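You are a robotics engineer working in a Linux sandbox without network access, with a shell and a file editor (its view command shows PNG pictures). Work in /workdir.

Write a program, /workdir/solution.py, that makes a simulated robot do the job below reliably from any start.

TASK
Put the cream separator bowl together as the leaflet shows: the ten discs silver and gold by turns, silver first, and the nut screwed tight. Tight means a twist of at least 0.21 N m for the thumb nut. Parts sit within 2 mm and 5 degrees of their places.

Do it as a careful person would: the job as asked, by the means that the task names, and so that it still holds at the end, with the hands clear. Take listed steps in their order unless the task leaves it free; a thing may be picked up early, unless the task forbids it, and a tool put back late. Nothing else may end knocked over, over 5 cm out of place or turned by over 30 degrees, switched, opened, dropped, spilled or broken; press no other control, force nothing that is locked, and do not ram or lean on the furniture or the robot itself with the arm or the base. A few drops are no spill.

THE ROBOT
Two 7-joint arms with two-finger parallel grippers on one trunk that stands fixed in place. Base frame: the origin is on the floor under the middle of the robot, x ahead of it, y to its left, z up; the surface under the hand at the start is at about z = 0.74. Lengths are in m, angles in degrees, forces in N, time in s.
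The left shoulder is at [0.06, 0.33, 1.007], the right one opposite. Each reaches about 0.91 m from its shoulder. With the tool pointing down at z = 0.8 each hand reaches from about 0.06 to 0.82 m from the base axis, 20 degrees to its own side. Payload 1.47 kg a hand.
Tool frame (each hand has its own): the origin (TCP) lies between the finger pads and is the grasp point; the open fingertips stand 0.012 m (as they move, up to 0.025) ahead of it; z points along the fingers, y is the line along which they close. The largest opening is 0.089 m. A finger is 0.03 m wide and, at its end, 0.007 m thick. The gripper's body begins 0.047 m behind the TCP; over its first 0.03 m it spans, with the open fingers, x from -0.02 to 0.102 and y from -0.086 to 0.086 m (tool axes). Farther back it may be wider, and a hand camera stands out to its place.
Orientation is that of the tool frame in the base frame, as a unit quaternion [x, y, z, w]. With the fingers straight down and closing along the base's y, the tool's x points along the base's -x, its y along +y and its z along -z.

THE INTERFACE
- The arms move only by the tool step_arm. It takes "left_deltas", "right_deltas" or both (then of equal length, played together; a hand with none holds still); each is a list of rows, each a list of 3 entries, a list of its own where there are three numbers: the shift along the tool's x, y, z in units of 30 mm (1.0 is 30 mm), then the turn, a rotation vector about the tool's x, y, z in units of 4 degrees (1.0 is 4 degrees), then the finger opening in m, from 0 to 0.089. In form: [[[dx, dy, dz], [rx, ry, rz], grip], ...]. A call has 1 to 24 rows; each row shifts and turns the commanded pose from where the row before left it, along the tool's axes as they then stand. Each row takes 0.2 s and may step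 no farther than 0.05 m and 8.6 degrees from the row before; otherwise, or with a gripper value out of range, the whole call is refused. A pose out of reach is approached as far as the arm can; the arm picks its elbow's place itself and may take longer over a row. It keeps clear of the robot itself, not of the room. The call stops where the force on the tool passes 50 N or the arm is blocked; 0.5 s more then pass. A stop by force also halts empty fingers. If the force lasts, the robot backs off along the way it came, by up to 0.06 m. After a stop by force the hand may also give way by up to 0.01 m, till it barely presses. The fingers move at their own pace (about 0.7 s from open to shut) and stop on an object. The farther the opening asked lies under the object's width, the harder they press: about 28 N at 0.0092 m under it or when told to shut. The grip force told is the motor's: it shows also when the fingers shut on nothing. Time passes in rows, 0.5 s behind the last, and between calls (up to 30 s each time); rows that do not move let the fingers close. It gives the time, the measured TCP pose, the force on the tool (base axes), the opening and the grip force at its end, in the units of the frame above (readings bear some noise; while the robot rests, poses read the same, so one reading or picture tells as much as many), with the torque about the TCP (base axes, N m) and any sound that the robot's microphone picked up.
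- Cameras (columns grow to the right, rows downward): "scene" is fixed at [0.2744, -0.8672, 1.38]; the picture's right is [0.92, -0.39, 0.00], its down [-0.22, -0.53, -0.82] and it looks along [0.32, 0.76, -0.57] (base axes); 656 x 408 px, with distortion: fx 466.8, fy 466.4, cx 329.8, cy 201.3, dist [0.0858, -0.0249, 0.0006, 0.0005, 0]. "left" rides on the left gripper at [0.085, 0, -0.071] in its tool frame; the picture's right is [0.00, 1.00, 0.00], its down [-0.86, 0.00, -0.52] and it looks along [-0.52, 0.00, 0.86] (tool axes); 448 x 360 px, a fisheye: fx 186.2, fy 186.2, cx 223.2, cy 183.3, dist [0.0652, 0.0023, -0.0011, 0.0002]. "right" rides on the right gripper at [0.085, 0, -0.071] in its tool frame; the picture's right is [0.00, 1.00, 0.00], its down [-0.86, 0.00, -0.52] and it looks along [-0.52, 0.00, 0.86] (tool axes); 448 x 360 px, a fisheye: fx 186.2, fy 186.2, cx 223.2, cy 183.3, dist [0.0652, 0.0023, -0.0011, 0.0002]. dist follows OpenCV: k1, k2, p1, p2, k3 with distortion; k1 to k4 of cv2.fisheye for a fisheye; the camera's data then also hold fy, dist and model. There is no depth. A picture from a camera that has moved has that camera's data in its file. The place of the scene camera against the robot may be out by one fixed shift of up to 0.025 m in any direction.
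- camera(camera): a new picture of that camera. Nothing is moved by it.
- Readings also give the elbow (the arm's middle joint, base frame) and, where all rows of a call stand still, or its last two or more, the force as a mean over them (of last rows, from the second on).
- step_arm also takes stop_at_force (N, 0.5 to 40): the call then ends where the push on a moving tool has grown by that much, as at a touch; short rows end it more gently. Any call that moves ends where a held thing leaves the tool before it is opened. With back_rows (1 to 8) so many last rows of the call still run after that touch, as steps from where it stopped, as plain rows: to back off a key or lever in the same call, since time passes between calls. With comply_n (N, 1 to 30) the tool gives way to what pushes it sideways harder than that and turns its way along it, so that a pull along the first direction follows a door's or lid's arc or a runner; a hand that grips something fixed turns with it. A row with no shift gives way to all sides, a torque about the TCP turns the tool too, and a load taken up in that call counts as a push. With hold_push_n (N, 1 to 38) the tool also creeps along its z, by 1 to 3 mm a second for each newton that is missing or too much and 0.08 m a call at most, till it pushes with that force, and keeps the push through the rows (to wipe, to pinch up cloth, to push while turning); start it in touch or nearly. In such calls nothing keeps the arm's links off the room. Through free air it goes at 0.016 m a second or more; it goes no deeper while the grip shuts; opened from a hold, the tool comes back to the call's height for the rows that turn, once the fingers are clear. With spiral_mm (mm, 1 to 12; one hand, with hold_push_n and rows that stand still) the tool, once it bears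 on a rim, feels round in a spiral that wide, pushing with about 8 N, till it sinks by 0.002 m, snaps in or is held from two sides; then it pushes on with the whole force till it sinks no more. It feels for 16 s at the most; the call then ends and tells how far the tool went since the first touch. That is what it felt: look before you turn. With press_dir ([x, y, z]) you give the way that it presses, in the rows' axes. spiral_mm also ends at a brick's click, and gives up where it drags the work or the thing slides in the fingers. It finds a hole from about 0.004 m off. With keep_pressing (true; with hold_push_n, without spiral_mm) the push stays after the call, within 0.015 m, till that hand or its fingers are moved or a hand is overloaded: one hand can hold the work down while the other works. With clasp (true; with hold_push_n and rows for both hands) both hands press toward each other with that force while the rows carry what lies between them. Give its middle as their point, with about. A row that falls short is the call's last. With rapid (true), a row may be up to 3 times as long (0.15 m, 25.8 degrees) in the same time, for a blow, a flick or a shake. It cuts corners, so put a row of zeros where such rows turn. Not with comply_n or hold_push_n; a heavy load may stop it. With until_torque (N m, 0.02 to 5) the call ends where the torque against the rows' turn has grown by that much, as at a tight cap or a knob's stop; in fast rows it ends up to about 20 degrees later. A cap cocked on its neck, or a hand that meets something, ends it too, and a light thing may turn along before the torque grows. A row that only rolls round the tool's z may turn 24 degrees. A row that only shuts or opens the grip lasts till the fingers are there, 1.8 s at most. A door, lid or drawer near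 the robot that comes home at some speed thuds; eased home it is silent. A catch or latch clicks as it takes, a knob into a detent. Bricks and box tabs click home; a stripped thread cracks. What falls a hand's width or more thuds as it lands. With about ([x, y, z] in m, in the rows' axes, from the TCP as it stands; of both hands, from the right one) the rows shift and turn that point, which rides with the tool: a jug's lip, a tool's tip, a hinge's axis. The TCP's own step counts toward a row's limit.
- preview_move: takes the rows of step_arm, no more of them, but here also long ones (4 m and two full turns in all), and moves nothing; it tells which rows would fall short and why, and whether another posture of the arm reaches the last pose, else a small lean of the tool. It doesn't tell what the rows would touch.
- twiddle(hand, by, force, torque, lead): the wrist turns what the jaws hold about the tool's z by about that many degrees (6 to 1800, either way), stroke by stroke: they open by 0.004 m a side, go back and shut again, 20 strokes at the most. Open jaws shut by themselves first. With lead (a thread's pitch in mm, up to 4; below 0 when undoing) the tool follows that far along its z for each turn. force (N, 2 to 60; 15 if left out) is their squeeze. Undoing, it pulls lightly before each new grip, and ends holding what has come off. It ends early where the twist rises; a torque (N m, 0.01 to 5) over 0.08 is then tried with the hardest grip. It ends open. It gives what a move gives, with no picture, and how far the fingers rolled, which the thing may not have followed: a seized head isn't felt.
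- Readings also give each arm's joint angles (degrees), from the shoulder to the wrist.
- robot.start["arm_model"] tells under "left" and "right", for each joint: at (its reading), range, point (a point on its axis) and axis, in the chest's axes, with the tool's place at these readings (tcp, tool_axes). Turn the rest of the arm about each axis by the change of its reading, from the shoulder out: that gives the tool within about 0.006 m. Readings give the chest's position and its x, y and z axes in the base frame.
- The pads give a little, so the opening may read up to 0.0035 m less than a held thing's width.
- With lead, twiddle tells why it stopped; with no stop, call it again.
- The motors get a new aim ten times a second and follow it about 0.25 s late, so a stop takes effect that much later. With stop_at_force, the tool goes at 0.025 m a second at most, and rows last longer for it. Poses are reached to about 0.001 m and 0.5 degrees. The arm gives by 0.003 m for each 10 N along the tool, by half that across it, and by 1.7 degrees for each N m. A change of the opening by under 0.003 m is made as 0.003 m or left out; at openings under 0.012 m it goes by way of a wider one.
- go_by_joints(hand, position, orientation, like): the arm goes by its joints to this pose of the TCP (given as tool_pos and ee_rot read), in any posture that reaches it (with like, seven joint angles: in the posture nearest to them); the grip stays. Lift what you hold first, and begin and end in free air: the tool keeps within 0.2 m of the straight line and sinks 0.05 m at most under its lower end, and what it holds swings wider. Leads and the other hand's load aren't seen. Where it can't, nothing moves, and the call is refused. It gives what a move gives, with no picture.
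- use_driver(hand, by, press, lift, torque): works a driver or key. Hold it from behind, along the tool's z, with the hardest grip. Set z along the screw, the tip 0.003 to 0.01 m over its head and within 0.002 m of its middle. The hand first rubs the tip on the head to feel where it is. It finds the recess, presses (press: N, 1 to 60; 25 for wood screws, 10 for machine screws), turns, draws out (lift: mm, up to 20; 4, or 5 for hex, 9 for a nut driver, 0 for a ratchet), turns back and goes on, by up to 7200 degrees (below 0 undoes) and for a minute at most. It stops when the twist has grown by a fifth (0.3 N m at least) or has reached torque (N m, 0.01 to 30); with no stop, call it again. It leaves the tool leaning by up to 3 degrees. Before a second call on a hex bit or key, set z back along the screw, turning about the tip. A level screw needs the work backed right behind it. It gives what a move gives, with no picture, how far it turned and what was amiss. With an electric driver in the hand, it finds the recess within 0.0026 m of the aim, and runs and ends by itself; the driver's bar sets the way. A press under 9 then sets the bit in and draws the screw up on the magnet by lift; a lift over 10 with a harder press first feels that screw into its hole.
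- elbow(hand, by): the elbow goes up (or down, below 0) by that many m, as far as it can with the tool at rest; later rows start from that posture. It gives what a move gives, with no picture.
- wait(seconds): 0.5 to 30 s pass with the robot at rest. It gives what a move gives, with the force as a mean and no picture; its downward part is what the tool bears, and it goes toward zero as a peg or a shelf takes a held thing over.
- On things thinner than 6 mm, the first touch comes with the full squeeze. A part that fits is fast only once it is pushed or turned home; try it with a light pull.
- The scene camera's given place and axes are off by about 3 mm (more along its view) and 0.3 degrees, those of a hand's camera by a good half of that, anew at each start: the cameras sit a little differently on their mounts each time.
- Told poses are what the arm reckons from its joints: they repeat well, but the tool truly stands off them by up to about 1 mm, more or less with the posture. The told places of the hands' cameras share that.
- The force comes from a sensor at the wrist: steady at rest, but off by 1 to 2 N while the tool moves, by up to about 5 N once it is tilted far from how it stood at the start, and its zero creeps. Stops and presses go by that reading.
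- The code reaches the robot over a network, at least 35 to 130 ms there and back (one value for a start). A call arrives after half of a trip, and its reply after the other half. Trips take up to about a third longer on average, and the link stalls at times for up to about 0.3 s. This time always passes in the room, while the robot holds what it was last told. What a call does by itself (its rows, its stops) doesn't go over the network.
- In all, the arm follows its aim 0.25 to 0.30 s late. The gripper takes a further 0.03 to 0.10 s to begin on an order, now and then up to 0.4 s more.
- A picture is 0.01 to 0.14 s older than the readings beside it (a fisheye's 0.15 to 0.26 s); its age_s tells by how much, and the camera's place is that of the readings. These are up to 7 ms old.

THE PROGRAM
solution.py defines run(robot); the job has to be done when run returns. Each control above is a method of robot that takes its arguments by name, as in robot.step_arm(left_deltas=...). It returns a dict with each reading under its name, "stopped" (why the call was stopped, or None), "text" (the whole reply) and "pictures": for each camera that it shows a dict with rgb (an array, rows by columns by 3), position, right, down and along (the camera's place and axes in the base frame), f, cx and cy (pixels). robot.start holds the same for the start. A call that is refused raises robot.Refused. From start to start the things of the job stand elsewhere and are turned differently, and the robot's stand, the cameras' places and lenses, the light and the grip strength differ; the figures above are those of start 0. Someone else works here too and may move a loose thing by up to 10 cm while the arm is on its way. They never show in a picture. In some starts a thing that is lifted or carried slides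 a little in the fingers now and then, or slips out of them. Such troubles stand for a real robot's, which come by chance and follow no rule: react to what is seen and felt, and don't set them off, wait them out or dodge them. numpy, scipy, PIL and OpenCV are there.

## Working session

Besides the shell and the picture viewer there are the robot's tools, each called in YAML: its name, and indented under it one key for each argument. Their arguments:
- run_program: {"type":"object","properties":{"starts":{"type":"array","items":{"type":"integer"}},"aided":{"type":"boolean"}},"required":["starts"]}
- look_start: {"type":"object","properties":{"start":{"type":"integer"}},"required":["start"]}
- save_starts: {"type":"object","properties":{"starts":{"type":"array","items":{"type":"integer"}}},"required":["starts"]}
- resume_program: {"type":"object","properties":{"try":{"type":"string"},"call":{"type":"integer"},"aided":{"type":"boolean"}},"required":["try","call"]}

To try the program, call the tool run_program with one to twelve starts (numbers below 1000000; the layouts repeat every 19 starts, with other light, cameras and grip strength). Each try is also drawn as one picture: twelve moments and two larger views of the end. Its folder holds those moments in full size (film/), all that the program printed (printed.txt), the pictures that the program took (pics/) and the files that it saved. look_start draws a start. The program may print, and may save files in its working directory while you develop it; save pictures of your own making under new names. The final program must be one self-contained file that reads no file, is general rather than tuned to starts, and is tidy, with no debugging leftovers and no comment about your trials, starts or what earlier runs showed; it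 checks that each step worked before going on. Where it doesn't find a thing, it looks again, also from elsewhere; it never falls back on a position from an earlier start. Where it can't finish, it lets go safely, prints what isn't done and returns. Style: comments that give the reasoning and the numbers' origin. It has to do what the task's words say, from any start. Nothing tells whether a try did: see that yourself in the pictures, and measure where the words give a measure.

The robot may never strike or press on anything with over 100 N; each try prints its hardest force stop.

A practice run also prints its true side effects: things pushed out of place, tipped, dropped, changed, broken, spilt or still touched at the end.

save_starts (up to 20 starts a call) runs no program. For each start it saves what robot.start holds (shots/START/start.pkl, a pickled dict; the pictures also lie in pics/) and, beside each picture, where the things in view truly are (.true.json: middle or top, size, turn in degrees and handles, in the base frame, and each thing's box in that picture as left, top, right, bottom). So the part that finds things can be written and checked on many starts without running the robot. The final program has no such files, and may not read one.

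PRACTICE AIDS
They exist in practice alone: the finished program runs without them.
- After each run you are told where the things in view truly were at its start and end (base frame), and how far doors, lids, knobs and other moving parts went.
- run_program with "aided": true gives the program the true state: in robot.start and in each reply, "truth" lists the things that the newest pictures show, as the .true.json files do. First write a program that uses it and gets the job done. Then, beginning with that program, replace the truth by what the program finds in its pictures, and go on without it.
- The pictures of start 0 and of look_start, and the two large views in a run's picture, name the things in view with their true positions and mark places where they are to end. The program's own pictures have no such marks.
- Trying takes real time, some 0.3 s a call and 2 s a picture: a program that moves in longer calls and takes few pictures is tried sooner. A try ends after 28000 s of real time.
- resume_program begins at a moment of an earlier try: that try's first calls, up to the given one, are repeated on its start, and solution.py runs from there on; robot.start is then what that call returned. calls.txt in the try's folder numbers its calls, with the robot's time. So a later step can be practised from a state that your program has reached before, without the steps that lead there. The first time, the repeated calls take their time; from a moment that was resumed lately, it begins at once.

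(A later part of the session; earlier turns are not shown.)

```bash
cd /workdir && ls && cat mk.sh && wc -l src/*.py dev/*.py && cat src/a_head.py src/b_vision.py
```

```text
dev
log.txt
mk.sh
pics
runs
shots
solution.py
src
start0
up.py
v
#!/bin/sh
cd /workdir; cat src/[a-e]_*.py $1 dev/hook.py > solution.py; python -m pyflakes solution.py 2>/dev/null; python -c "import ast;ast.parse(open('solution.py').read())"
   26 src/a_head.py
  358 src/b_vision.py
  150 src/c_arm.py
  119 src/d_table.py
  445 src/e_job.py
   49 dev/cam.py
   36 dev/e1.py
   29 dev/e10.py
   35 dev/e2.py
   29 dev/e3.py
   26 dev/e4.py
   17 dev/e5.py
   34 dev/e6.py
    7 dev/e7.py
    9 dev/e8.py
    6 dev/e9.py
   83 dev/fit0.py
   51 dev/hook.py
   50 dev/learn.py
   46 dev/lib0.py
   64 dev/lib1.py
    9 dev/m1.py
   15 dev/mont.py
   24 dev/t1.py
   13 dev/t2.py
   10 dev/t3.py
   46 dev/util.py
 1786 total
"""Assemble a cream separator bowl: ring, carrier, ten discs, necked disc, hood, nut."""
import cv2
import numpy as np
from scipy import ndimage
from scipy.optimize import least_squares
from scipy.spatial.transform import Rotation

MM = 0.001
TABLE = 0.74
UP = np.array([0.0, 0.0, 1.0])


def unit(v):
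    return v / (np.linalg.norm(v, axis=-1, keepdims=True) + 1e-12)


def turn(axis, degrees):
    return Rotation.from_euler(axis, degrees, degrees=True).as_matrix()


def fingertip(opening):
    """How far the fingertips stand ahead of the TCP; they swing forward as they shut."""
    return MM * np.interp(opening / MM, [0, 18, 32, 45, 60, 75, 89],
                          [24.1, 25.2, 24.9, 23.6, 20.9, 17.2, 12.2])


class Shape:
    """A solid of revolution, as (radius, height) pairs in mm from the middle of its foot.

    section: its cross-section, which tells what it hides of itself.
    circles, walls: the rims and the straight flanks that show as edges.
    skin: circles on its surface, where its colour is read.
    """

    def __init__(self, section, circles, walls, skin):
        self.section, self.circles, self.walls, self.skin = section, circles, walls, skin
        self.radius, self.height = np.max(section, axis=0) * MM
        solid = np.zeros((1400, 500), np.uint8)                  # 0.1 mm cells
        cv2.fillPoly(solid, [np.round(np.array(section) * 10).astype(np.int32)], 1)
        # Shaved by 0.5 mm, so that a point on the surface isn't hidden by that surface.
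        self.solid = cv2.erode(solid, np.ones((11, 11), np.uint8), borderType=cv2.BORDER_REPLICATE)

    def in_sight(self, points, eye):
        ray = points[:, None] + unit(eye - points)[:, None] * np.arange(1, 120, 1.0)[:, None]
        r = (10 * np.hypot(ray[..., 0], ray[..., 1])).astype(int)
        z = (10 * ray[..., 2]).astype(int)
        inside = (r < 500) & (z >= 0) & (z < 1400)
        return ~(self.solid[z.clip(0, 1399), r.clip(0, 499)] * inside).any(axis=1)

    def edges(self, eye, spacing):
        """Points and directions of the edges seen from eye (in the shape's frame, m)."""
        eye = eye / MM
        bearing, away = np.arctan2(eye[1], eye[0]), np.hypot(eye[0], eye[1])
        points, along, ids = [], [], []
        for i, (r, z) in enumerate(self.circles):
            n = max(8, int(2 * np.pi * r / spacing))
            a = bearing + (np.arange(n) + 0.5) * 2 * np.pi / n
            points.append(np.c_[r * np.cos(a), r * np.sin(a), np.full(n, z)])
            along.append(np.c_[-np.sin(a), np.cos(a), np.zeros(n)])
            ids += [i] * n
        for i, ((r0, z0), (r1, z1)) in enumerate(self.walls):
            # A cone's outline lies where its surface runs along the line of sight.
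            cosine = (r0 + (r1 - r0) / (z1 - z0) * (eye[2] - z0)) / (away + 1e-9)
            if abs(cosine) < 1:
                n = max(1, int(np.hypot(r1 - r0, z1 - z0) / spacing))
                for a in bearing + np.arccos(cosine) * np.array([-1, 1]):
                    ends = np.array([[r * np.cos(a), r * np.sin(a), z] for r, z in ((r0, z0), (r1, z1))])
                    points.append(ends[0] + np.outer((np.arange(n) + 0.5) / n, ends[1] - ends[0]))
                    along.append(np.tile(unit(ends[1] - ends[0]), (n, 1)))
                    ids += [100 + i] * n
        points, along = np.vstack(points), np.vstack(along)
        seen = self.in_sight(points, eye)
        self.ids = np.array(ids)[seen]
        return points[seen] * MM, along[seen]

    def hull(self):
        """Points all over the shape, about 8 mm apart, to keep the hand away from."""
        corners = np.array(self.section, float)
        rims = [a + u * (b - a) for a, b in zip(corners, corners[1:])
                for u in np.arange(0, 1, 8 / np.linalg.norm(b - a))]
        return MM * np.array([(r * np.cos(a), r * np.sin(a), z) for r, z in rims
                              for a in np.arange(0, 2 * np.pi, 8 / max(r, 5))])

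    def surface(self, eye):
        a = np.arange(24) * np.pi / 12
        points = np.vstack([np.c_[r * np.cos(a), r * np.sin(a), np.full(24, z)] for r, z in self.skin])
        return points[self.in_sight(points, eye / MM)] * MM


# The sizes are the parts' own, measured from close pictures taken all round them.
DISC = Shape(section=[(30, 0), (30, 2), (17, 17), (11, 17), (11, 15), (16, 15), (28, 0)],
             circles=[(29.9, 1.2), (17, 17), (10.9, 17)],
             walls=[((30, 2), (17, 17))],
             skin=[(26.5, 6), (21.5, 12), (14, 17)])
NECKED = Shape(section=[(32, 0), (32, 2), (18, 17), (13.4, 17), (13.4, 33), (11, 33), (11, 15), (17, 15), (30, 0)],
               circles=[(31.9, 0.7), (13.4, 17), (13.6, 33), (10.8, 33)],
               walls=[((32, 2), (18, 17)), ((13.3, 17), (13.3, 33))],
               skin=[(28, 6.5), (22, 13), (13.4, 26)])
CARRIER = Shape(section=[(30, 0), (30, 2), (17, 17), (10.3, 17), (10.3, 53), (8.5, 59), (6.1, 59), (6.1, 0)],
                circles=[(30, 1.4), (16.8, 16.8), (6.1, 58.8)],
                walls=[((30, 2), (17, 17)), ((10.3, 17), (10.3, 53))],
                skin=[(26, 7), (21, 13), (10.3, 35)])
HOOD = Shape(section=[(39, 0), (39, 35), (18, 59), (18, 71), (6, 71), (6, 68), (15, 68), (15, 58), (37, 34), (37, 0)],
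             circles=[(39, 0), (39.2, 34.7), (18.2, 58.5), (18.5, 69.2), (6.3, 70.6)],
             walls=[((39, 0), (39, 35)), ((39, 35), (18, 59)), ((18.2, 59), (18.2, 70))],
             skin=[(34, 41), (25, 51), (12, 71)])
NUT = Shape(section=[(15.6, 0), (15.6, 14), (6, 14), (6, 0)],
            circles=[(15.6, 0), (15.6, 13.7), (5.9, 13.8)],
            walls=[((15.6, 0), (15.6, 14))],
            skin=[(13, 14), (9.5, 14)])
RING = Shape(section=[(39, 0), (39, 3), (33, 3), (33, 0)],
             circles=[(39.3, 1.6), (32.8, 1.4)],
             walls=[],
             skin=[(36, 3)])
BASE = Shape(section=[(44, 22.5), (44, 46), (41, 46), (41, 36), (31, 36), (31, 38), (5.5, 38), (5.5, 126.2),
                      (0, 126.2), (0, 22.5)],
             circles=[(44.2, 46.2), (30.8, 37.3), (4.9, 126.2)],
             walls=[((5.5, 45), (5.6, 125))],
             skin=[(25, 38), (15, 38)])


class Picture:
    """A hand camera's picture, with the camera's place corrected by its measured mount."""

    def __init__(self, shot, tool, opening, mount):
        self.rgb = np.asarray(shot["rgb"])
        self.focal = np.array([shot["f"], shot["fy"]])
        self.centre = np.array([shot["cx"], shot["cy"]])
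        self.dist = np.asarray(shot["dist"], float)
        self.tool = tool
        self.told_eye = np.asarray(shot["position"], float)
        self.told_axes = Rotation.from_matrix(np.c_[shot["right"], shot["down"], shot["along"]]).as_matrix()
        self.mount = mount
        self.remount()
        # Brightness and two colour differences: gold on wood differs in colour alone.
        r, g, b = np.moveaxis(cv2.GaussianBlur(self.rgb.astype(np.float32), (0, 0), 0.7), 2, 0)
        self.channels = np.dstack([(r + g + b) / 3, 1.2 * (r - g), 1.2 * (g - b)])
        self.free = self.free_of_hand(opening)
        # Edge direction as a double angle, saturating at a step of about a tenth of the local
        # brightness: sun patches and shade then count alike, and grain counts for nothing.
        gx = cv2.Sobel(self.channels, -1, 1, 0, scale=1 / 8)
        gy = cv2.Sobel(self.channels, -1, 0, 1, scale=1 / 8)
        xx, xy, yy = ((a * b).sum(axis=2) for a, b in ((gx, gx), (gx, gy), (gy, gy)))
        floor = 1.0 + 0.035 * cv2.GaussianBlur(self.channels[..., 0], (0, 0), 3)
        scale = self.free / (xx + yy + floor ** 2)
        self.grain = np.dstack([(xx - yy) * scale, 2 * xy * scale, self.free]).astype(np.float32)

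    def remount(self):
        self.eye = self.told_eye + self.told_axes @ self.mount[:3]
        self.axes = self.told_axes @ Rotation.from_rotvec(self.mount[3:]).as_matrix()

    def project(self, points):
        x, y, z = np.moveaxis((points - self.eye) @ self.axes, -1, 0)
        r = np.hypot(x, y) + 1e-12
        t = np.arctan2(r, z)
        t2, k = t * t, self.dist
        stretch = t * (1 + t2 * (k[0] + t2 * (k[1] + t2 * (k[2] + t2 * k[3])))) / r
        return np.stack([x * stretch, y * stretch], axis=-1) * self.focal + self.centre

    def free_of_hand(self, opening):
        """1 where the picture shows the room: inside the lens circle, and not the own hand."""
        free = np.zeros(self.rgb.shape[:2], np.uint8)
        cv2.circle(free, tuple(int(c) for c in self.centre), int(1.16 * self.focal[0]), 1, -1)
        half, tip = opening / 2, fingertip(opening)
        pad = [(x, half + y, tip - z) for x in (-0.016, 0.016)
               for y, z in ((-0.001, 0), (0.008, 0), (-0.001, 0.047), (0.013, 0.018), (0.016, 0.045))]
        link = [(x, y, z) for x in (-0.016, 0.016)
                for y, z in ((half + 0.002, tip - 0.04), (half + 0.022, tip - 0.036), (half / 2, -0.047), (0.075, -0.047))]
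        for piece in (np.array(piece) * [1, side, 1] for piece in (pad, link) for side in (-1, 1)):
            outline = cv2.convexHull(self.project(self.tool[0] + piece @ self.tool[1].T).astype(np.int32))
            cv2.fillConvexPoly(free, outline, 0)
        free[int(self.centre[1] + 0.58 * self.focal[1]):] = 0            # the gripper's body
        return cv2.erode(free, np.ones((3, 3), np.uint8), borderValue=0).astype(np.float32)

    @staticmethod
    def read(image, pixels):
        flat = pixels.reshape(-1, 2).astype(np.float32)
        rows = -(-len(flat) // 1000)                              # remap takes 32767 rows at most
        values = cv2.remap(image, np.resize(flat, (rows, 1000, 2)), None, cv2.INTER_LINEAR)
        return values.reshape((rows * 1000,) + image.shape[2:])[:len(flat)].reshape(pixels.shape[:-1] + image.shape[2:])

    def agreement(self, points, along):
        """Per edge point: how well the picture has an edge that runs this way (-1 to 1), and
        whether the point is in view."""
        pixels = self.project(points)
        tx, ty = np.moveaxis(unit(self.project(points + along * MM) - pixels), -1, 0)
        grain = self.read(self.grain, pixels)
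        return grain[..., 0] * (ty * ty - tx * tx) - grain[..., 1] * 2 * tx * ty, grain[..., 2]

    def scores(self, shape, places, axes):
        """For each place of the shape: the share of its edges that is found, and the weight of
        that evidence, which falls with distance and with what is out of view."""
        score, weight = np.zeros(len(places)), np.zeros(len(places))
        eyes = (self.eye - places) @ axes
        distance = np.linalg.norm(eyes, axis=1)
        bearing = np.arctan2(eyes[:, 1], eyes[:, 0])
        steep = np.round(np.degrees(np.arcsin(eyes[:, 2] / distance)) / 6) * 6
        useful = (self.read(self.free, self.project(places)) > 0) | (len(places) < 500)
        useful &= self.eye[2] - places[:, 2] > 0.5 * distance
        for angle in np.unique(steep[useful]):
            # The outline changes little within 6 degrees of steepness; the bearing only turns it.
            group = np.flatnonzero(useful & (steep == angle))
            eye = np.median(distance[group]) * turn("y", -angle)[:, 0]
            points, along = shape.edges(eye, spacing=6)
            spin = axes @ Rotation.from_rotvec(np.outer(bearing[group], UP)).as_matrix()
            spin = spin.transpose(0, 2, 1)
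            found, seen = self.agreement(places[group, None] + points @ spin, along @ spin)
            score[group] = found.sum(axis=1) / (seen.sum(axis=1) + 1e-6)
            weight[group] = seen.mean(axis=1) ** 3 / distance[group] ** 2
        return score, weight


def search(shape, pictures, z, low, high, step, axes=np.eye(3), count=12):
    """The best places for a shape with its foot at height z, as (score, place), best first."""
    x, y = np.meshgrid(np.arange(low[0], high[0], step), np.arange(low[1], high[1], step), indexing="ij")
    places = np.c_[x.ravel(), y.ravel(), np.full(x.size, z)]
    total, weights = np.zeros(x.size), np.full(x.size, 1.5)   # a far, partial glimpse proves little
    for picture in pictures:
        score, weight = picture.scores(shape, places, axes)
        total += score * weight
        weights += weight
    score = (total / weights).reshape(x.shape)
    peaks = np.flatnonzero(score == ndimage.maximum_filter(score, int(0.03 / step) | 1))
    peaks = peaks[np.argsort(-score.ravel()[peaks])][:count]
    return [(score.ravel()[i], places[i]) for i in peaks]


def colour(shape, pictures, place, axes=np.eye(3)):
    """Log brightness, redness and yellowness of a shape's skin, against the table in the same
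    picture; that takes out each camera's exposure and colour cast."""
    readings, weights = [], []
    for picture in pictures:
        pixels = picture.project(place + shape.surface((picture.eye - place) @ axes) @ axes.T)
        pixels = pixels[picture.read(picture.free, pixels) > 0.99]
        if len(pixels) > 8:
            readings.append(np.median(tone(picture.read(picture.rgb, pixels)), axis=0) - picture.table_tone)
            weights.append(len(pixels) / np.sum((picture.eye - place) ** 2) ** 2)
    return np.average(readings, axis=0, weights=weights) if readings else np.zeros(3)


def tone(rgb):
    r, g, b = np.moveaxis(np.log(rgb + 10.0), -1, 0)
    return np.stack([(r + g + b) / 3, r - g, g - b], axis=-1)


def nearest_edges(picture, pixels, normals, reach):
    """Along each normal: the offset (px) of the strongest edge nearby, and its strength."""
    steps = np.arange(-reach - 1, reach + 1.01, 0.25)
    line = pixels[:, None] + normals[:, None] * steps[:, None]
    aside = (normals[:, ::-1] * [-1, 1])[:, None]
    profile = sum(picture.read(picture.channels, line + k * aside) for k in (-1, 0, 1)) / 3
    slope = np.linalg.norm(profile[:, 4:] - profile[:, :-4], axis=2)
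    before, here, after = slope[:, :-2], slope[:, 1:-1], slope[:, 2:]
    steps = steps[3:-3]
    merit = here * (here >= after) * (here > before) * np.exp(-0.5 * (steps / reach) ** 2)
    best = np.arange(len(pixels)), merit.argmax(axis=1)
    bend = np.minimum(before[best] - 2 * here[best] + after[best], -1e-6)
    offset = steps[best[1]] + 0.25 * np.clip(0.5 * (before[best] - after[best]) / bend, -1, 1)
    return offset, here[best] * (merit[best] > 0)


def fit(shape, pictures, place, axes=np.eye(3), slack=(5, 5, 0, 0), mount=None, reaches=(3, 2, 1.5, 1.5)):
    """Pull a shape onto its edges. Gives its place, its axes and the share of edges found.

    slack tells how far x, y, z (mm) and the tilt (degrees) may be off; 0 holds one fixed.
    With mount, that array is fitted too, within the stated errors of a hand camera.
    """
    spread = np.r_[np.array(slack[:3]) * MM, np.radians([slack[3]] * 2),
                   [0.0] * 6 if mount is None else [2 * MM] * 3 + [np.radians(0.15)] * 3]
    loose = np.flatnonzero(spread)
    x = np.zeros(11)                                              # in units of spread
    if mount is not None:
        x[5:] = mount / spread[5:]

    def pose(x):
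        change = x * spread
        if mount is not None:
            mount[:] = change[5:]
            for picture in pictures:
                picture.remount()
        return place + change[:3], axes @ Rotation.from_rotvec([change[3], change[4], 0]).as_matrix()

    def misfit(x):
        at, turned = pose(x)
        return np.concatenate([((picture.project(at + points @ turned.T) - pixels) * normals).sum(axis=1)
                               for picture, points, pixels, normals, _ in matches])

    for reach in reaches:
        at, turned = pose(x)
        matches = []
        for picture in pictures:
            points, along = shape.edges((picture.eye - at) @ turned, spacing=1.5)
            pixels = picture.project(at + points @ turned.T)
            seen = picture.read(picture.free, pixels) > 0.99
            if seen.any():
                points, along, pixels = points[seen], along[seen], pixels[seen]
                normals = unit(picture.project(at + (points + along * MM) @ turned.T) - pixels)[:, ::-1] * [-1, 1]
                offset, strength = nearest_edges(picture, pixels, normals, reach)
                matches.append((picture, points, pixels + normals * offset[:, None], normals,
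                                np.clip(strength / 15, 0, 1) ** 2))
        if not matches:
            return at, turned, 0.0
        strength = np.concatenate([match[4] for match in matches])
        for _ in range(3):
            # Gauss-Newton with Cauchy weights. Neighbouring points share their errors, so each
            # counts as if it were 1 px off, though it is found to about a third of that.
            error = misfit(x)
            slopes = np.stack([(misfit(x + 1e-3 * np.eye(11)[i]) - error) / 1e-3 for i in loose], axis=1)
            weighted = slopes.T * (strength / (1 + (error / (0.4 * reach)) ** 2))
            x[loose] -= np.linalg.solve(weighted @ slopes + np.eye(len(loose)), weighted @ error + x[loose])
    at, turned = pose(x)
    return at, turned, likeness(shape, pictures, at, turned)


def likeness(shape, pictures, place, axes):
    found = seen = 0.0
    for picture in pictures:
        points, along = shape.edges((picture.eye - place) @ axes, spacing=2)
        agree, free = picture.agreement(place + points @ axes.T, along @ axes.T)
        found, seen = found + agree.sum(), seen + free.sum()
    return found / (seen + 5)


class Mosaic:
    """The pictures laid together on level planes; things show sharp on the plane they lie in."""
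    LOW, CELL, SIZE = np.array([0.15, -0.8]), 0.002, (500, 800)

    def __init__(self, pictures):
        self.pictures, self.planes = pictures, {}

    def plane(self, z):
        """Log brightness, which marks paper and pale wood; not a number where nothing was seen."""
        if z not in self.planes:
            points = np.dstack([self.LOW + self.CELL * np.moveaxis(np.indices(self.SIZE), 0, 2), np.full(self.SIZE, z)])
            total = weights = 0
            for picture in self.pictures:
                pixels = picture.project(points)
                weight = picture.read(picture.free, pixels) / np.sum((points - picture.eye) ** 2, axis=2) ** 4
                total = total + weight * (np.log(picture.read(picture.channels, pixels)[..., 0] + 10) - picture.table_tone[0])
                weights = weights + weight
            self.planes[z] = (total / np.where(weights > 0, weights, np.nan)).astype(np.float32)
        return self.planes[z]

    def contrast(self, border, poses):
        """For each pose (x, y, yaw): how much of a border is brighter inside than outside."""
        cos, sin = np.cos(np.radians(poses[:, 2])), np.sin(np.radians(poses[:, 2]))
        total = np.zeros(len(poses))
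        for inner, outer, height in border:
            inside, outside = (Picture.read(self.plane(TABLE + height), (np.c_[
                poses[:, 1] + sin * x + cos * y, poses[:, 0] + cos * x - sin * y] - self.LOW[::-1]) / self.CELL)
                for x, y in (inner, outer))
            total += np.nan_to_num(np.tanh((inside - outside) / 0.2))
        return total / len(border)

    def find(self, border, low, high, step):
        """The best pose (x, y, yaw) between low and high, coarsely and then finely, and its score."""
        step = np.array(step)
        for _ in range(2):
            poses = np.stack(np.meshgrid(*map(np.arange, low, high + step / 2, step)), axis=-1).reshape(-1, 3)
            score = self.contrast(border, poses)
            best = poses[score.argmax()]
            low, high, step = best - 2 * step, best + 2 * step, step / 4
        # The best score is a plateau as wide as the gap between the samples: take its middle.
        return poses[score > score.max() - 0.03].mean(axis=0), score.max()


def border(corners, heights, gap, count):
    """Pairs of points inside and outside a chain of straight edges, whose inside is on the left."""
    pairs = []
    for a, b, za, zb in zip(np.array(corners), np.array(corners[1:]), heights, heights[1:]):
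        left = gap * unit(b - a)[::-1] * [-1, 1]
        for u in (np.arange(count) + 0.5) / count:
            pairs.append((a + u * (b - a) + left, a + u * (b - a) - left, round(za + u * (zb - za), 2)))
    return pairs


# The leaflet is an A3 sheet that leans back by 27 degrees; its pose is that of its foot's middle,
# x pointing away from the robot. Only its lower part stands against the darker table.
LEAFLET = border([(0.046, 0.21), (0, 0.21), (0, 0), (0, -0.21), (0.046, -0.21)], [0.09, 0, 0, 0, 0.09], 0.006, 6)
BOARD = border([(0.121, 0.077), (-0.121, 0.077), (-0.121, -0.077), (0.121, -0.077), (0.121, 0.077)], [0.01] * 5, 0.004, 8)
RAILS = (border([(0.04, 0.02), (-0.04, 0.02)], [0.016] * 2, 0.003, 12)
         + border([(-0.04, -0.02), (0.04, -0.02)], [0.016] * 2, 0.003, 12))
```

```bash
cd /workdir && cat src/c_arm.py src/d_table.py
```

```text
DOWN = np.diag([-1.0, 1.0, -1.0])


def attitude(yaw, lean=0.0):
    """Tool axes: fingers down and closing level; lean tips them toward the camera's side."""
    return turn("z", yaw) @ turn("y", lean) @ DOWN


def hand_boxes(opening):
    """The hand as boxes (low corner, high corner) in the tool frame, from its side views."""
    half, tip = opening / 2, fingertip(opening)
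    finger = np.array([[(-0.016, half, tip - 0.014), (0.016, half + 0.008, tip)],
                       [(-0.016, half, tip - 0.055), (0.016, half + 0.015, tip - 0.012)],
                       [(-0.016, half, -0.047), (0.016, half + 0.032, tip - 0.046)],
                       [(-0.016, 0.03, -0.085), (0.016, half * 0.8 + 0.054, -0.036)]])
    other = np.sort(finger * [1, -1, 1], axis=1)
    return np.vstack([finger, other, [[(-0.024, -0.054, -0.19), (0.03, 0.054, -0.047)],     # body
                                      [(-0.06, -0.02, -0.19), (0.0, 0.02, -0.075)],         # box on its back
                                      [(0.03, -0.017, -0.13), (0.112, 0.017, -0.055)]]])    # camera


def clearances(at, axes, opening, obstacles):
    """For each of the hand's boxes, the distance to the nearest obstacle point or to the table."""
    boxes = hand_boxes(opening)
    middles, halves = boxes.mean(axis=1), (boxes[:, 1] - boxes[:, 0]) / 2
    room = at[2] + middles @ axes[2] - halves @ np.abs(axes[2]) - TABLE
    room[[0, 4]] = 1.0                                            # fingertips may go down to the table
    near = (obstacles[np.linalg.norm(obstacles - at, axis=1) < 0.22] - at) @ axes
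    if len(near):
        out = np.abs(near[:, None] - middles) - halves
        gaps = np.linalg.norm(out.clip(0), axis=2) + out.max(axis=2).clip(None, 0)
        room = np.minimum(room, gaps.min(axis=0))
    return room


class Arm:
    """One arm, moved by poses. step_arm's rows are relative, so the commanded pose is tracked."""

    def __init__(self, robot, side):
        self.robot, self.side = robot, side
        self.sign = 1 if side == "left" else -1
        self.shoulder = np.array([0.06, 0.33 * self.sign, 1.007])
        self.mount = np.zeros(6)                                  # the camera's error: shift, turn
        self.table_tone = np.zeros(3)
        self.read(robot.start)
        self.aim_here()
        self.grip = 0.089

    def read(self, reply):
        self.at, quaternion, self.force, self.torque, self.opening, self.joints = (
            np.array(reply[f"{self.side}_{name}"], float)
            for name in ("tool_pos", "ee_rot", "ft_force", "ft_torque", "width", "joint angles"))
        self.axes = Rotation.from_quat(quaternion).as_matrix()
        self.stopped = reply["stopped"]
        return reply

    def aim_here(self):
        self.aim, self.aim_axes = self.at, self.axes

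    def bearing(self, at):
        return np.degrees(np.arctan2(at[1] - self.shoulder[1], at[0] - self.shoulder[0]))

    def yaw(self, at, axes):
        """The hand's turn about the vertical, counted so that the last joint, whose stops lie
        either side of the arm's own bearing, never has to pass them."""
        _, _, z, w = Rotation.from_matrix(axes @ DOWN).as_quat()
        return self.bearing(at) + (np.degrees(2 * np.arctan2(z, w)) - self.bearing(at)) % 360

    def reaches(self, at, axes):
        """The arm's model puts the wrist 0.247 m behind the TCP and 0.076 m off the tool's axis,
        and 0.649 m from the shoulder at full stretch; 0.02 m of that is kept in hand."""
        back = (self.shoulder - at) @ axes + [0, 0, 0.247]
        stretch = np.hypot(back[2], np.hypot(back[0], back[1]) - 0.076)
        return 0.2 < stretch < 0.629 and 35 <= self.yaw(at, axes) - self.bearing(at) <= 325

    def path(self, start, end, shares):
        """Poses at these shares of the way from one pose to another."""
        yaw0, yaw1 = self.yaw(*start), self.yaw(*end)
        tilt = turn("z", -yaw0) @ start[1]
        change = Rotation.from_matrix(turn("z", -yaw1) @ end[1] @ tilt.T).as_rotvec()
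        return [(start[0] + u * (end[0] - start[0]),
                 turn("z", yaw0 + u * (yaw1 - yaw0)) @ Rotation.from_rotvec(u * change).as_matrix() @ tilt)
                for u in shares]

    def move(self, at, axes=None, grip=None, pace=0.04, touch=None, rest=0):
        """Go straight to a pose, at most pace m a row, easing in and out; with touch, only until
        so many newtons are felt. Tells whether the pose was reached."""
        at = np.asarray(at, float)
        axes = self.aim_axes if axes is None else axes
        self.grip = self.grip if grip is None else float(np.clip(grip, 0, 0.089))
        swing = abs(self.yaw(at, axes) - self.yaw(self.aim, self.aim_axes))
        swing += np.degrees(np.arccos(np.clip(axes[:, 2] @ self.aim_axes[:, 2], -1, 1)))
        count = max(np.linalg.norm(at - self.aim) / pace, swing / 8, 1e-6)
        if touch:
            shares = np.linspace(0, 1, int(np.ceil(count)) + 1)[1:]
        else:
            u = np.linspace(0, 1, int(np.ceil(1.5 * count)) + 1)[1:]
            shares = u * u * (3 - 2 * u)
        rows = []
        for to, to_axes in self.path((self.aim, self.aim_axes), (at, axes), shares):
            rows.append([((to - self.aim) @ self.aim_axes / 0.03).tolist(),
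                         (Rotation.from_matrix(self.aim_axes.T @ to_axes).as_rotvec(degrees=True) / 4).tolist(),
                         self.grip])
            self.aim, self.aim_axes = to, to_axes
        rows += [[[0, 0, 0], [0, 0, 0], self.grip]] * rest
        for first in range(0, len(rows), 24):
            self.play(rows[first:first + 24], **({"stop_at_force": touch} if touch else {}))
            if self.stopped:
                break
        astray = Rotation.from_matrix(self.axes.T @ self.aim_axes).magnitude() > np.radians(3)
        if self.stopped or astray or np.linalg.norm(self.at - self.aim) > 0.005:
            self.aim_here()
            return False
        return True

    def play(self, rows, **options):
        return self.read(self.robot.step_arm(**{f"{self.side}_deltas": rows}, **options))

    def shift(self, by, **options):
        return self.move(self.aim + by, **options)

    def jaws(self, grip):
        return self.move(self.aim, grip=grip)

    def settle(self, target, point=np.zeros(3)):
        """Bring a point that rides with the tool to the target; the joints stick by some 0.5 mm."""
        for _ in range(5):
            error = target - (self.at + self.axes @ point)
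            if np.hypot(error[0], error[1]) < 0.3 * MM and abs(error[2]) < 0.7 * MM:
                break
            self.shift(error * (0.6 if np.linalg.norm(error) < 2 * MM else 0.9))

    def unwind(self, at, yaw):
        """Go by the joints to a pose in free air, elbow up and every joint far from its stops."""
        roll = ((yaw - self.bearing(at)) % 360 - 180) * self.sign
        self.read(self.robot.go_by_joints(hand=self.side, position=list(at), like=[0, 0, 0, 100, 0, 80, roll],
                                          orientation=Rotation.from_matrix(attitude(yaw)).as_quat().tolist()))
        self.aim_here()
        if np.linalg.norm(self.at - at) < 0.003:
            self.aim, self.aim_axes = np.array(at, float), attitude(yaw)

    def look(self):
        """A picture is up to 0.26 s old and the arm 0.3 s late, so the hand first holds still."""
        self.play([[[0, 0, 0], [0, 0, 0], self.grip]])
        shot = self.robot.camera(camera=self.side)["pictures"][self.side]
        picture = Picture(shot, (self.at, self.axes), self.opening, self.mount)
        picture.table_tone = self.table_tone
        return picture


class Kind:
    """A kind of part. Heights are in mm above its foot; rests and seat in mm above the table.

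    hue: "grey", "gold" or "red". rests: the heights at which its foot may be found.
    hold: the height at which the pads take it, width: what they span there, below: how far the
    fingertips reach under that. hole: the height at which the spindle's tip has to find its way in.
    """

    def __init__(self, name, shape, hue, rests, hold, width, below, hole, seat):
        self.name, self.shape, self.hue = name, shape, hue
        self.rests = [TABLE + z * MM for z in rests]
        self.hold, self.width, self.below, self.hole = hold * MM, width * MM, below * MM, hole * MM
        self.seat = TABLE + seat * MM
        self.hull = shape.hull()


RUBBER_RING = Kind("rubber ring", RING, "red", (16, 0), hold=1.5, width=6, below=4.5, hole=0, seat=36)
DISC_CARRIER = Kind("disc carrier", CARRIER, "grey", (0,), hold=44, width=20.6, below=9, hole=0, seat=38)
SILVER_DISC = Kind("silver disc", DISC, "grey", (23, 0), hold=1, width=60, below=7, hole=15, seat=41)
GOLD_DISC = Kind("gold disc", DISC, "gold", (23, 0), hold=1, width=60, below=7, hole=15, seat=41)
NECKED_DISC = Kind("necked disc", NECKED, "red", (21, 0), hold=27, width=26.8, below=7, hole=15, seat=69)
BOWL_HOOD = Kind("bowl hood", HOOD, "grey", (0,), hold=66, width=36.6, below=5, hole=68, seat=39)
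THUMB_NUT = Kind("thumb nut", NUT, "gold", (0,), hold=9, width=31.2, below=5.5, hole=0, seat=110)
LEAFLET_ORDER = [RUBBER_RING, DISC_CARRIER] + [SILVER_DISC, GOLD_DISC] * 5 + [NECKED_DISC, BOWL_HOOD, THUMB_NUT]
DISC_PITCH = 3 * MM
SPINDLE_TIP = TABLE + BASE.height


def hue(shape, pictures, place, axes=np.eye(3)):
    """Against the table, gold reads about 0.65 yellower, red 0.45 to 0.75 redder, steel 0.1 less of both."""
    _, red, yellow = colour(shape, pictures, place, axes)
    return "red" if red > 0.25 and red > yellow else "gold" if yellow > 0.25 else "grey"


class Thing:
    """A part, where it was last seen."""

    def __init__(self, kind, place, axes, likeness):
        self.kind, self.place, self.axes, self.likeness = kind, place, axes, likeness

    def point(self, height):
        return self.place + self.axes[:, 2] * height

    def hull(self):
        return self.place + self.kind.hull @ self.axes.T


def slab(pose, xs, ys, z):
    """A grid of points in the frame (x, y, yaw) on the table; z may depend on x."""
    x, y = (grid.ravel() for grid in np.meshgrid(xs, ys))
    return np.c_[x, y, z(x) if callable(z) else np.full(x.size, z)] @ turn("z", pose[2]).T + [pose[0], pose[1], TABLE]


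class Table:
    """What is known of the table: the base, the loose parts and what else is in the way."""

    def __init__(self):
        self.base = self.leaflet = None
        self.things, self.built = [], []
        self.fittings = np.zeros((0, 3))

    def obstacles(self, but=None):
        return np.vstack([self.fittings] + [thing.hull() for thing in self.things + self.built if thing is not but])

    def find_landmarks(self, pictures):
        score, place = search(BASE, pictures, TABLE, (0.3, -0.35), (0.8, 0.35), 0.004)[0]
        leaflet, sureness = Mosaic(pictures).find(LEAFLET, (0.5, -0.45, -40), (1.0, 0.45, 40), (0.008, 0.008, 2))
        dbg("landmarks", score, place, leaflet, sureness)
        if score > 0.27 and sureness > 0.7:                       # true ones give 0.45 and 1, clutter half that
            self.base, self.leaflet = place, leaflet
        return self.base is not None

    def take_stock(self, pictures, wanted):
        """Find the wanted parts, and the boards, the ring's rest and the leaflet around them."""
        mosaic = Mosaic(pictures)
        leaflet, sureness = mosaic.find(LEAFLET, self.leaflet - [0.12, 0.12, 20], self.leaflet + [0.12, 0.12, 20],
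                                        (0.008, 0.008, 2))
        if sureness > 0.7:
            self.leaflet = leaflet
        sightings = []
        for shape in dict.fromkeys(kind.shape for kind in wanted):
            kinds = {kind.hue: kind for kind in wanted if kind.shape is shape}
            for z in next(iter(kinds.values())).rests:
                for score, place in search(shape, pictures, z, (0.2, -0.68), (0.95, 0.62), 0.005, count=20):
                    if score > 0.3 and np.linalg.norm(place[:2] - self.base[:2]) > 0.03:
                        near = sorted(pictures, key=lambda picture: np.linalg.norm(picture.eye - place))[:4]
                        place, axes, likeness = fit(shape, near, place, slack=(5, 5, 4, 0))
                        kind = kinds.get(hue(shape, near, place))
                        if kind and likeness > 0.42:
                            sightings.append(Thing(kind, place, axes, likeness))
        # One part can pass for another of its colour, though less well: the best match explains a spot.
        self.things = []
        for thing in sorted(sightings, key=lambda thing: -thing.likeness):
            alike = sum(other.kind is thing.kind for other in self.things)
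            if alike < wanted.count(thing.kind) and all(
                    np.linalg.norm(other.place[:2] - thing.place[:2]) > 0.03 for other in self.things):
                self.things.append(thing)
                dbg("  stock", thing.kind.name, thing.place, thing.likeness)
        self.fittings = np.vstack(list(self.find_fittings(mosaic)))

    def find_fittings(self, mosaic):
        yield self.base + BASE.hull()
        yield slab((*self.base[:2], 0), np.linspace(-0.048, 0.048, 11), np.linspace(-0.068, 0.068, 15), 0.0225)
        # The sheet rises 0.265 m over 0.136 m, and its prop comes down again 0.193 m behind its foot.
        yield slab(self.leaflet, np.arange(0, 0.194, 0.005), np.linspace(-0.21, 0.21, 36),
                   lambda x: np.interp(x, [0, 0.136, 0.193], [0, 0.265, 0]))
        for left in (True, False):
            pegged = [thing.place[:2] for thing in self.things if thing.place[2] > TABLE + 0.018
                      and thing.kind is not RUBBER_RING and (thing.kind is not GOLD_DISC) == left]
            if pegged:
                middle = np.mean(pegged, axis=0)
                spare = 0.04 if len(pegged) > 3 else 0.1
                board, _ = mosaic.find(BOARD, (*(middle - spare), 0), (*(middle + spare), 180), (0.006, 0.006, 3))
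                dbg("  board", board, _)
                yield slab(board, np.linspace(-0.121, 0.121, 25), np.linspace(-0.077, 0.077, 16), 0.012)
                for z in (0.02, 0.033, 0.046):
                    yield slab(board, [-0.092, -0.08, -0.006, 0.006, 0.08, 0.092], [-0.048, -0.036, 0.036, 0.048], z)
```

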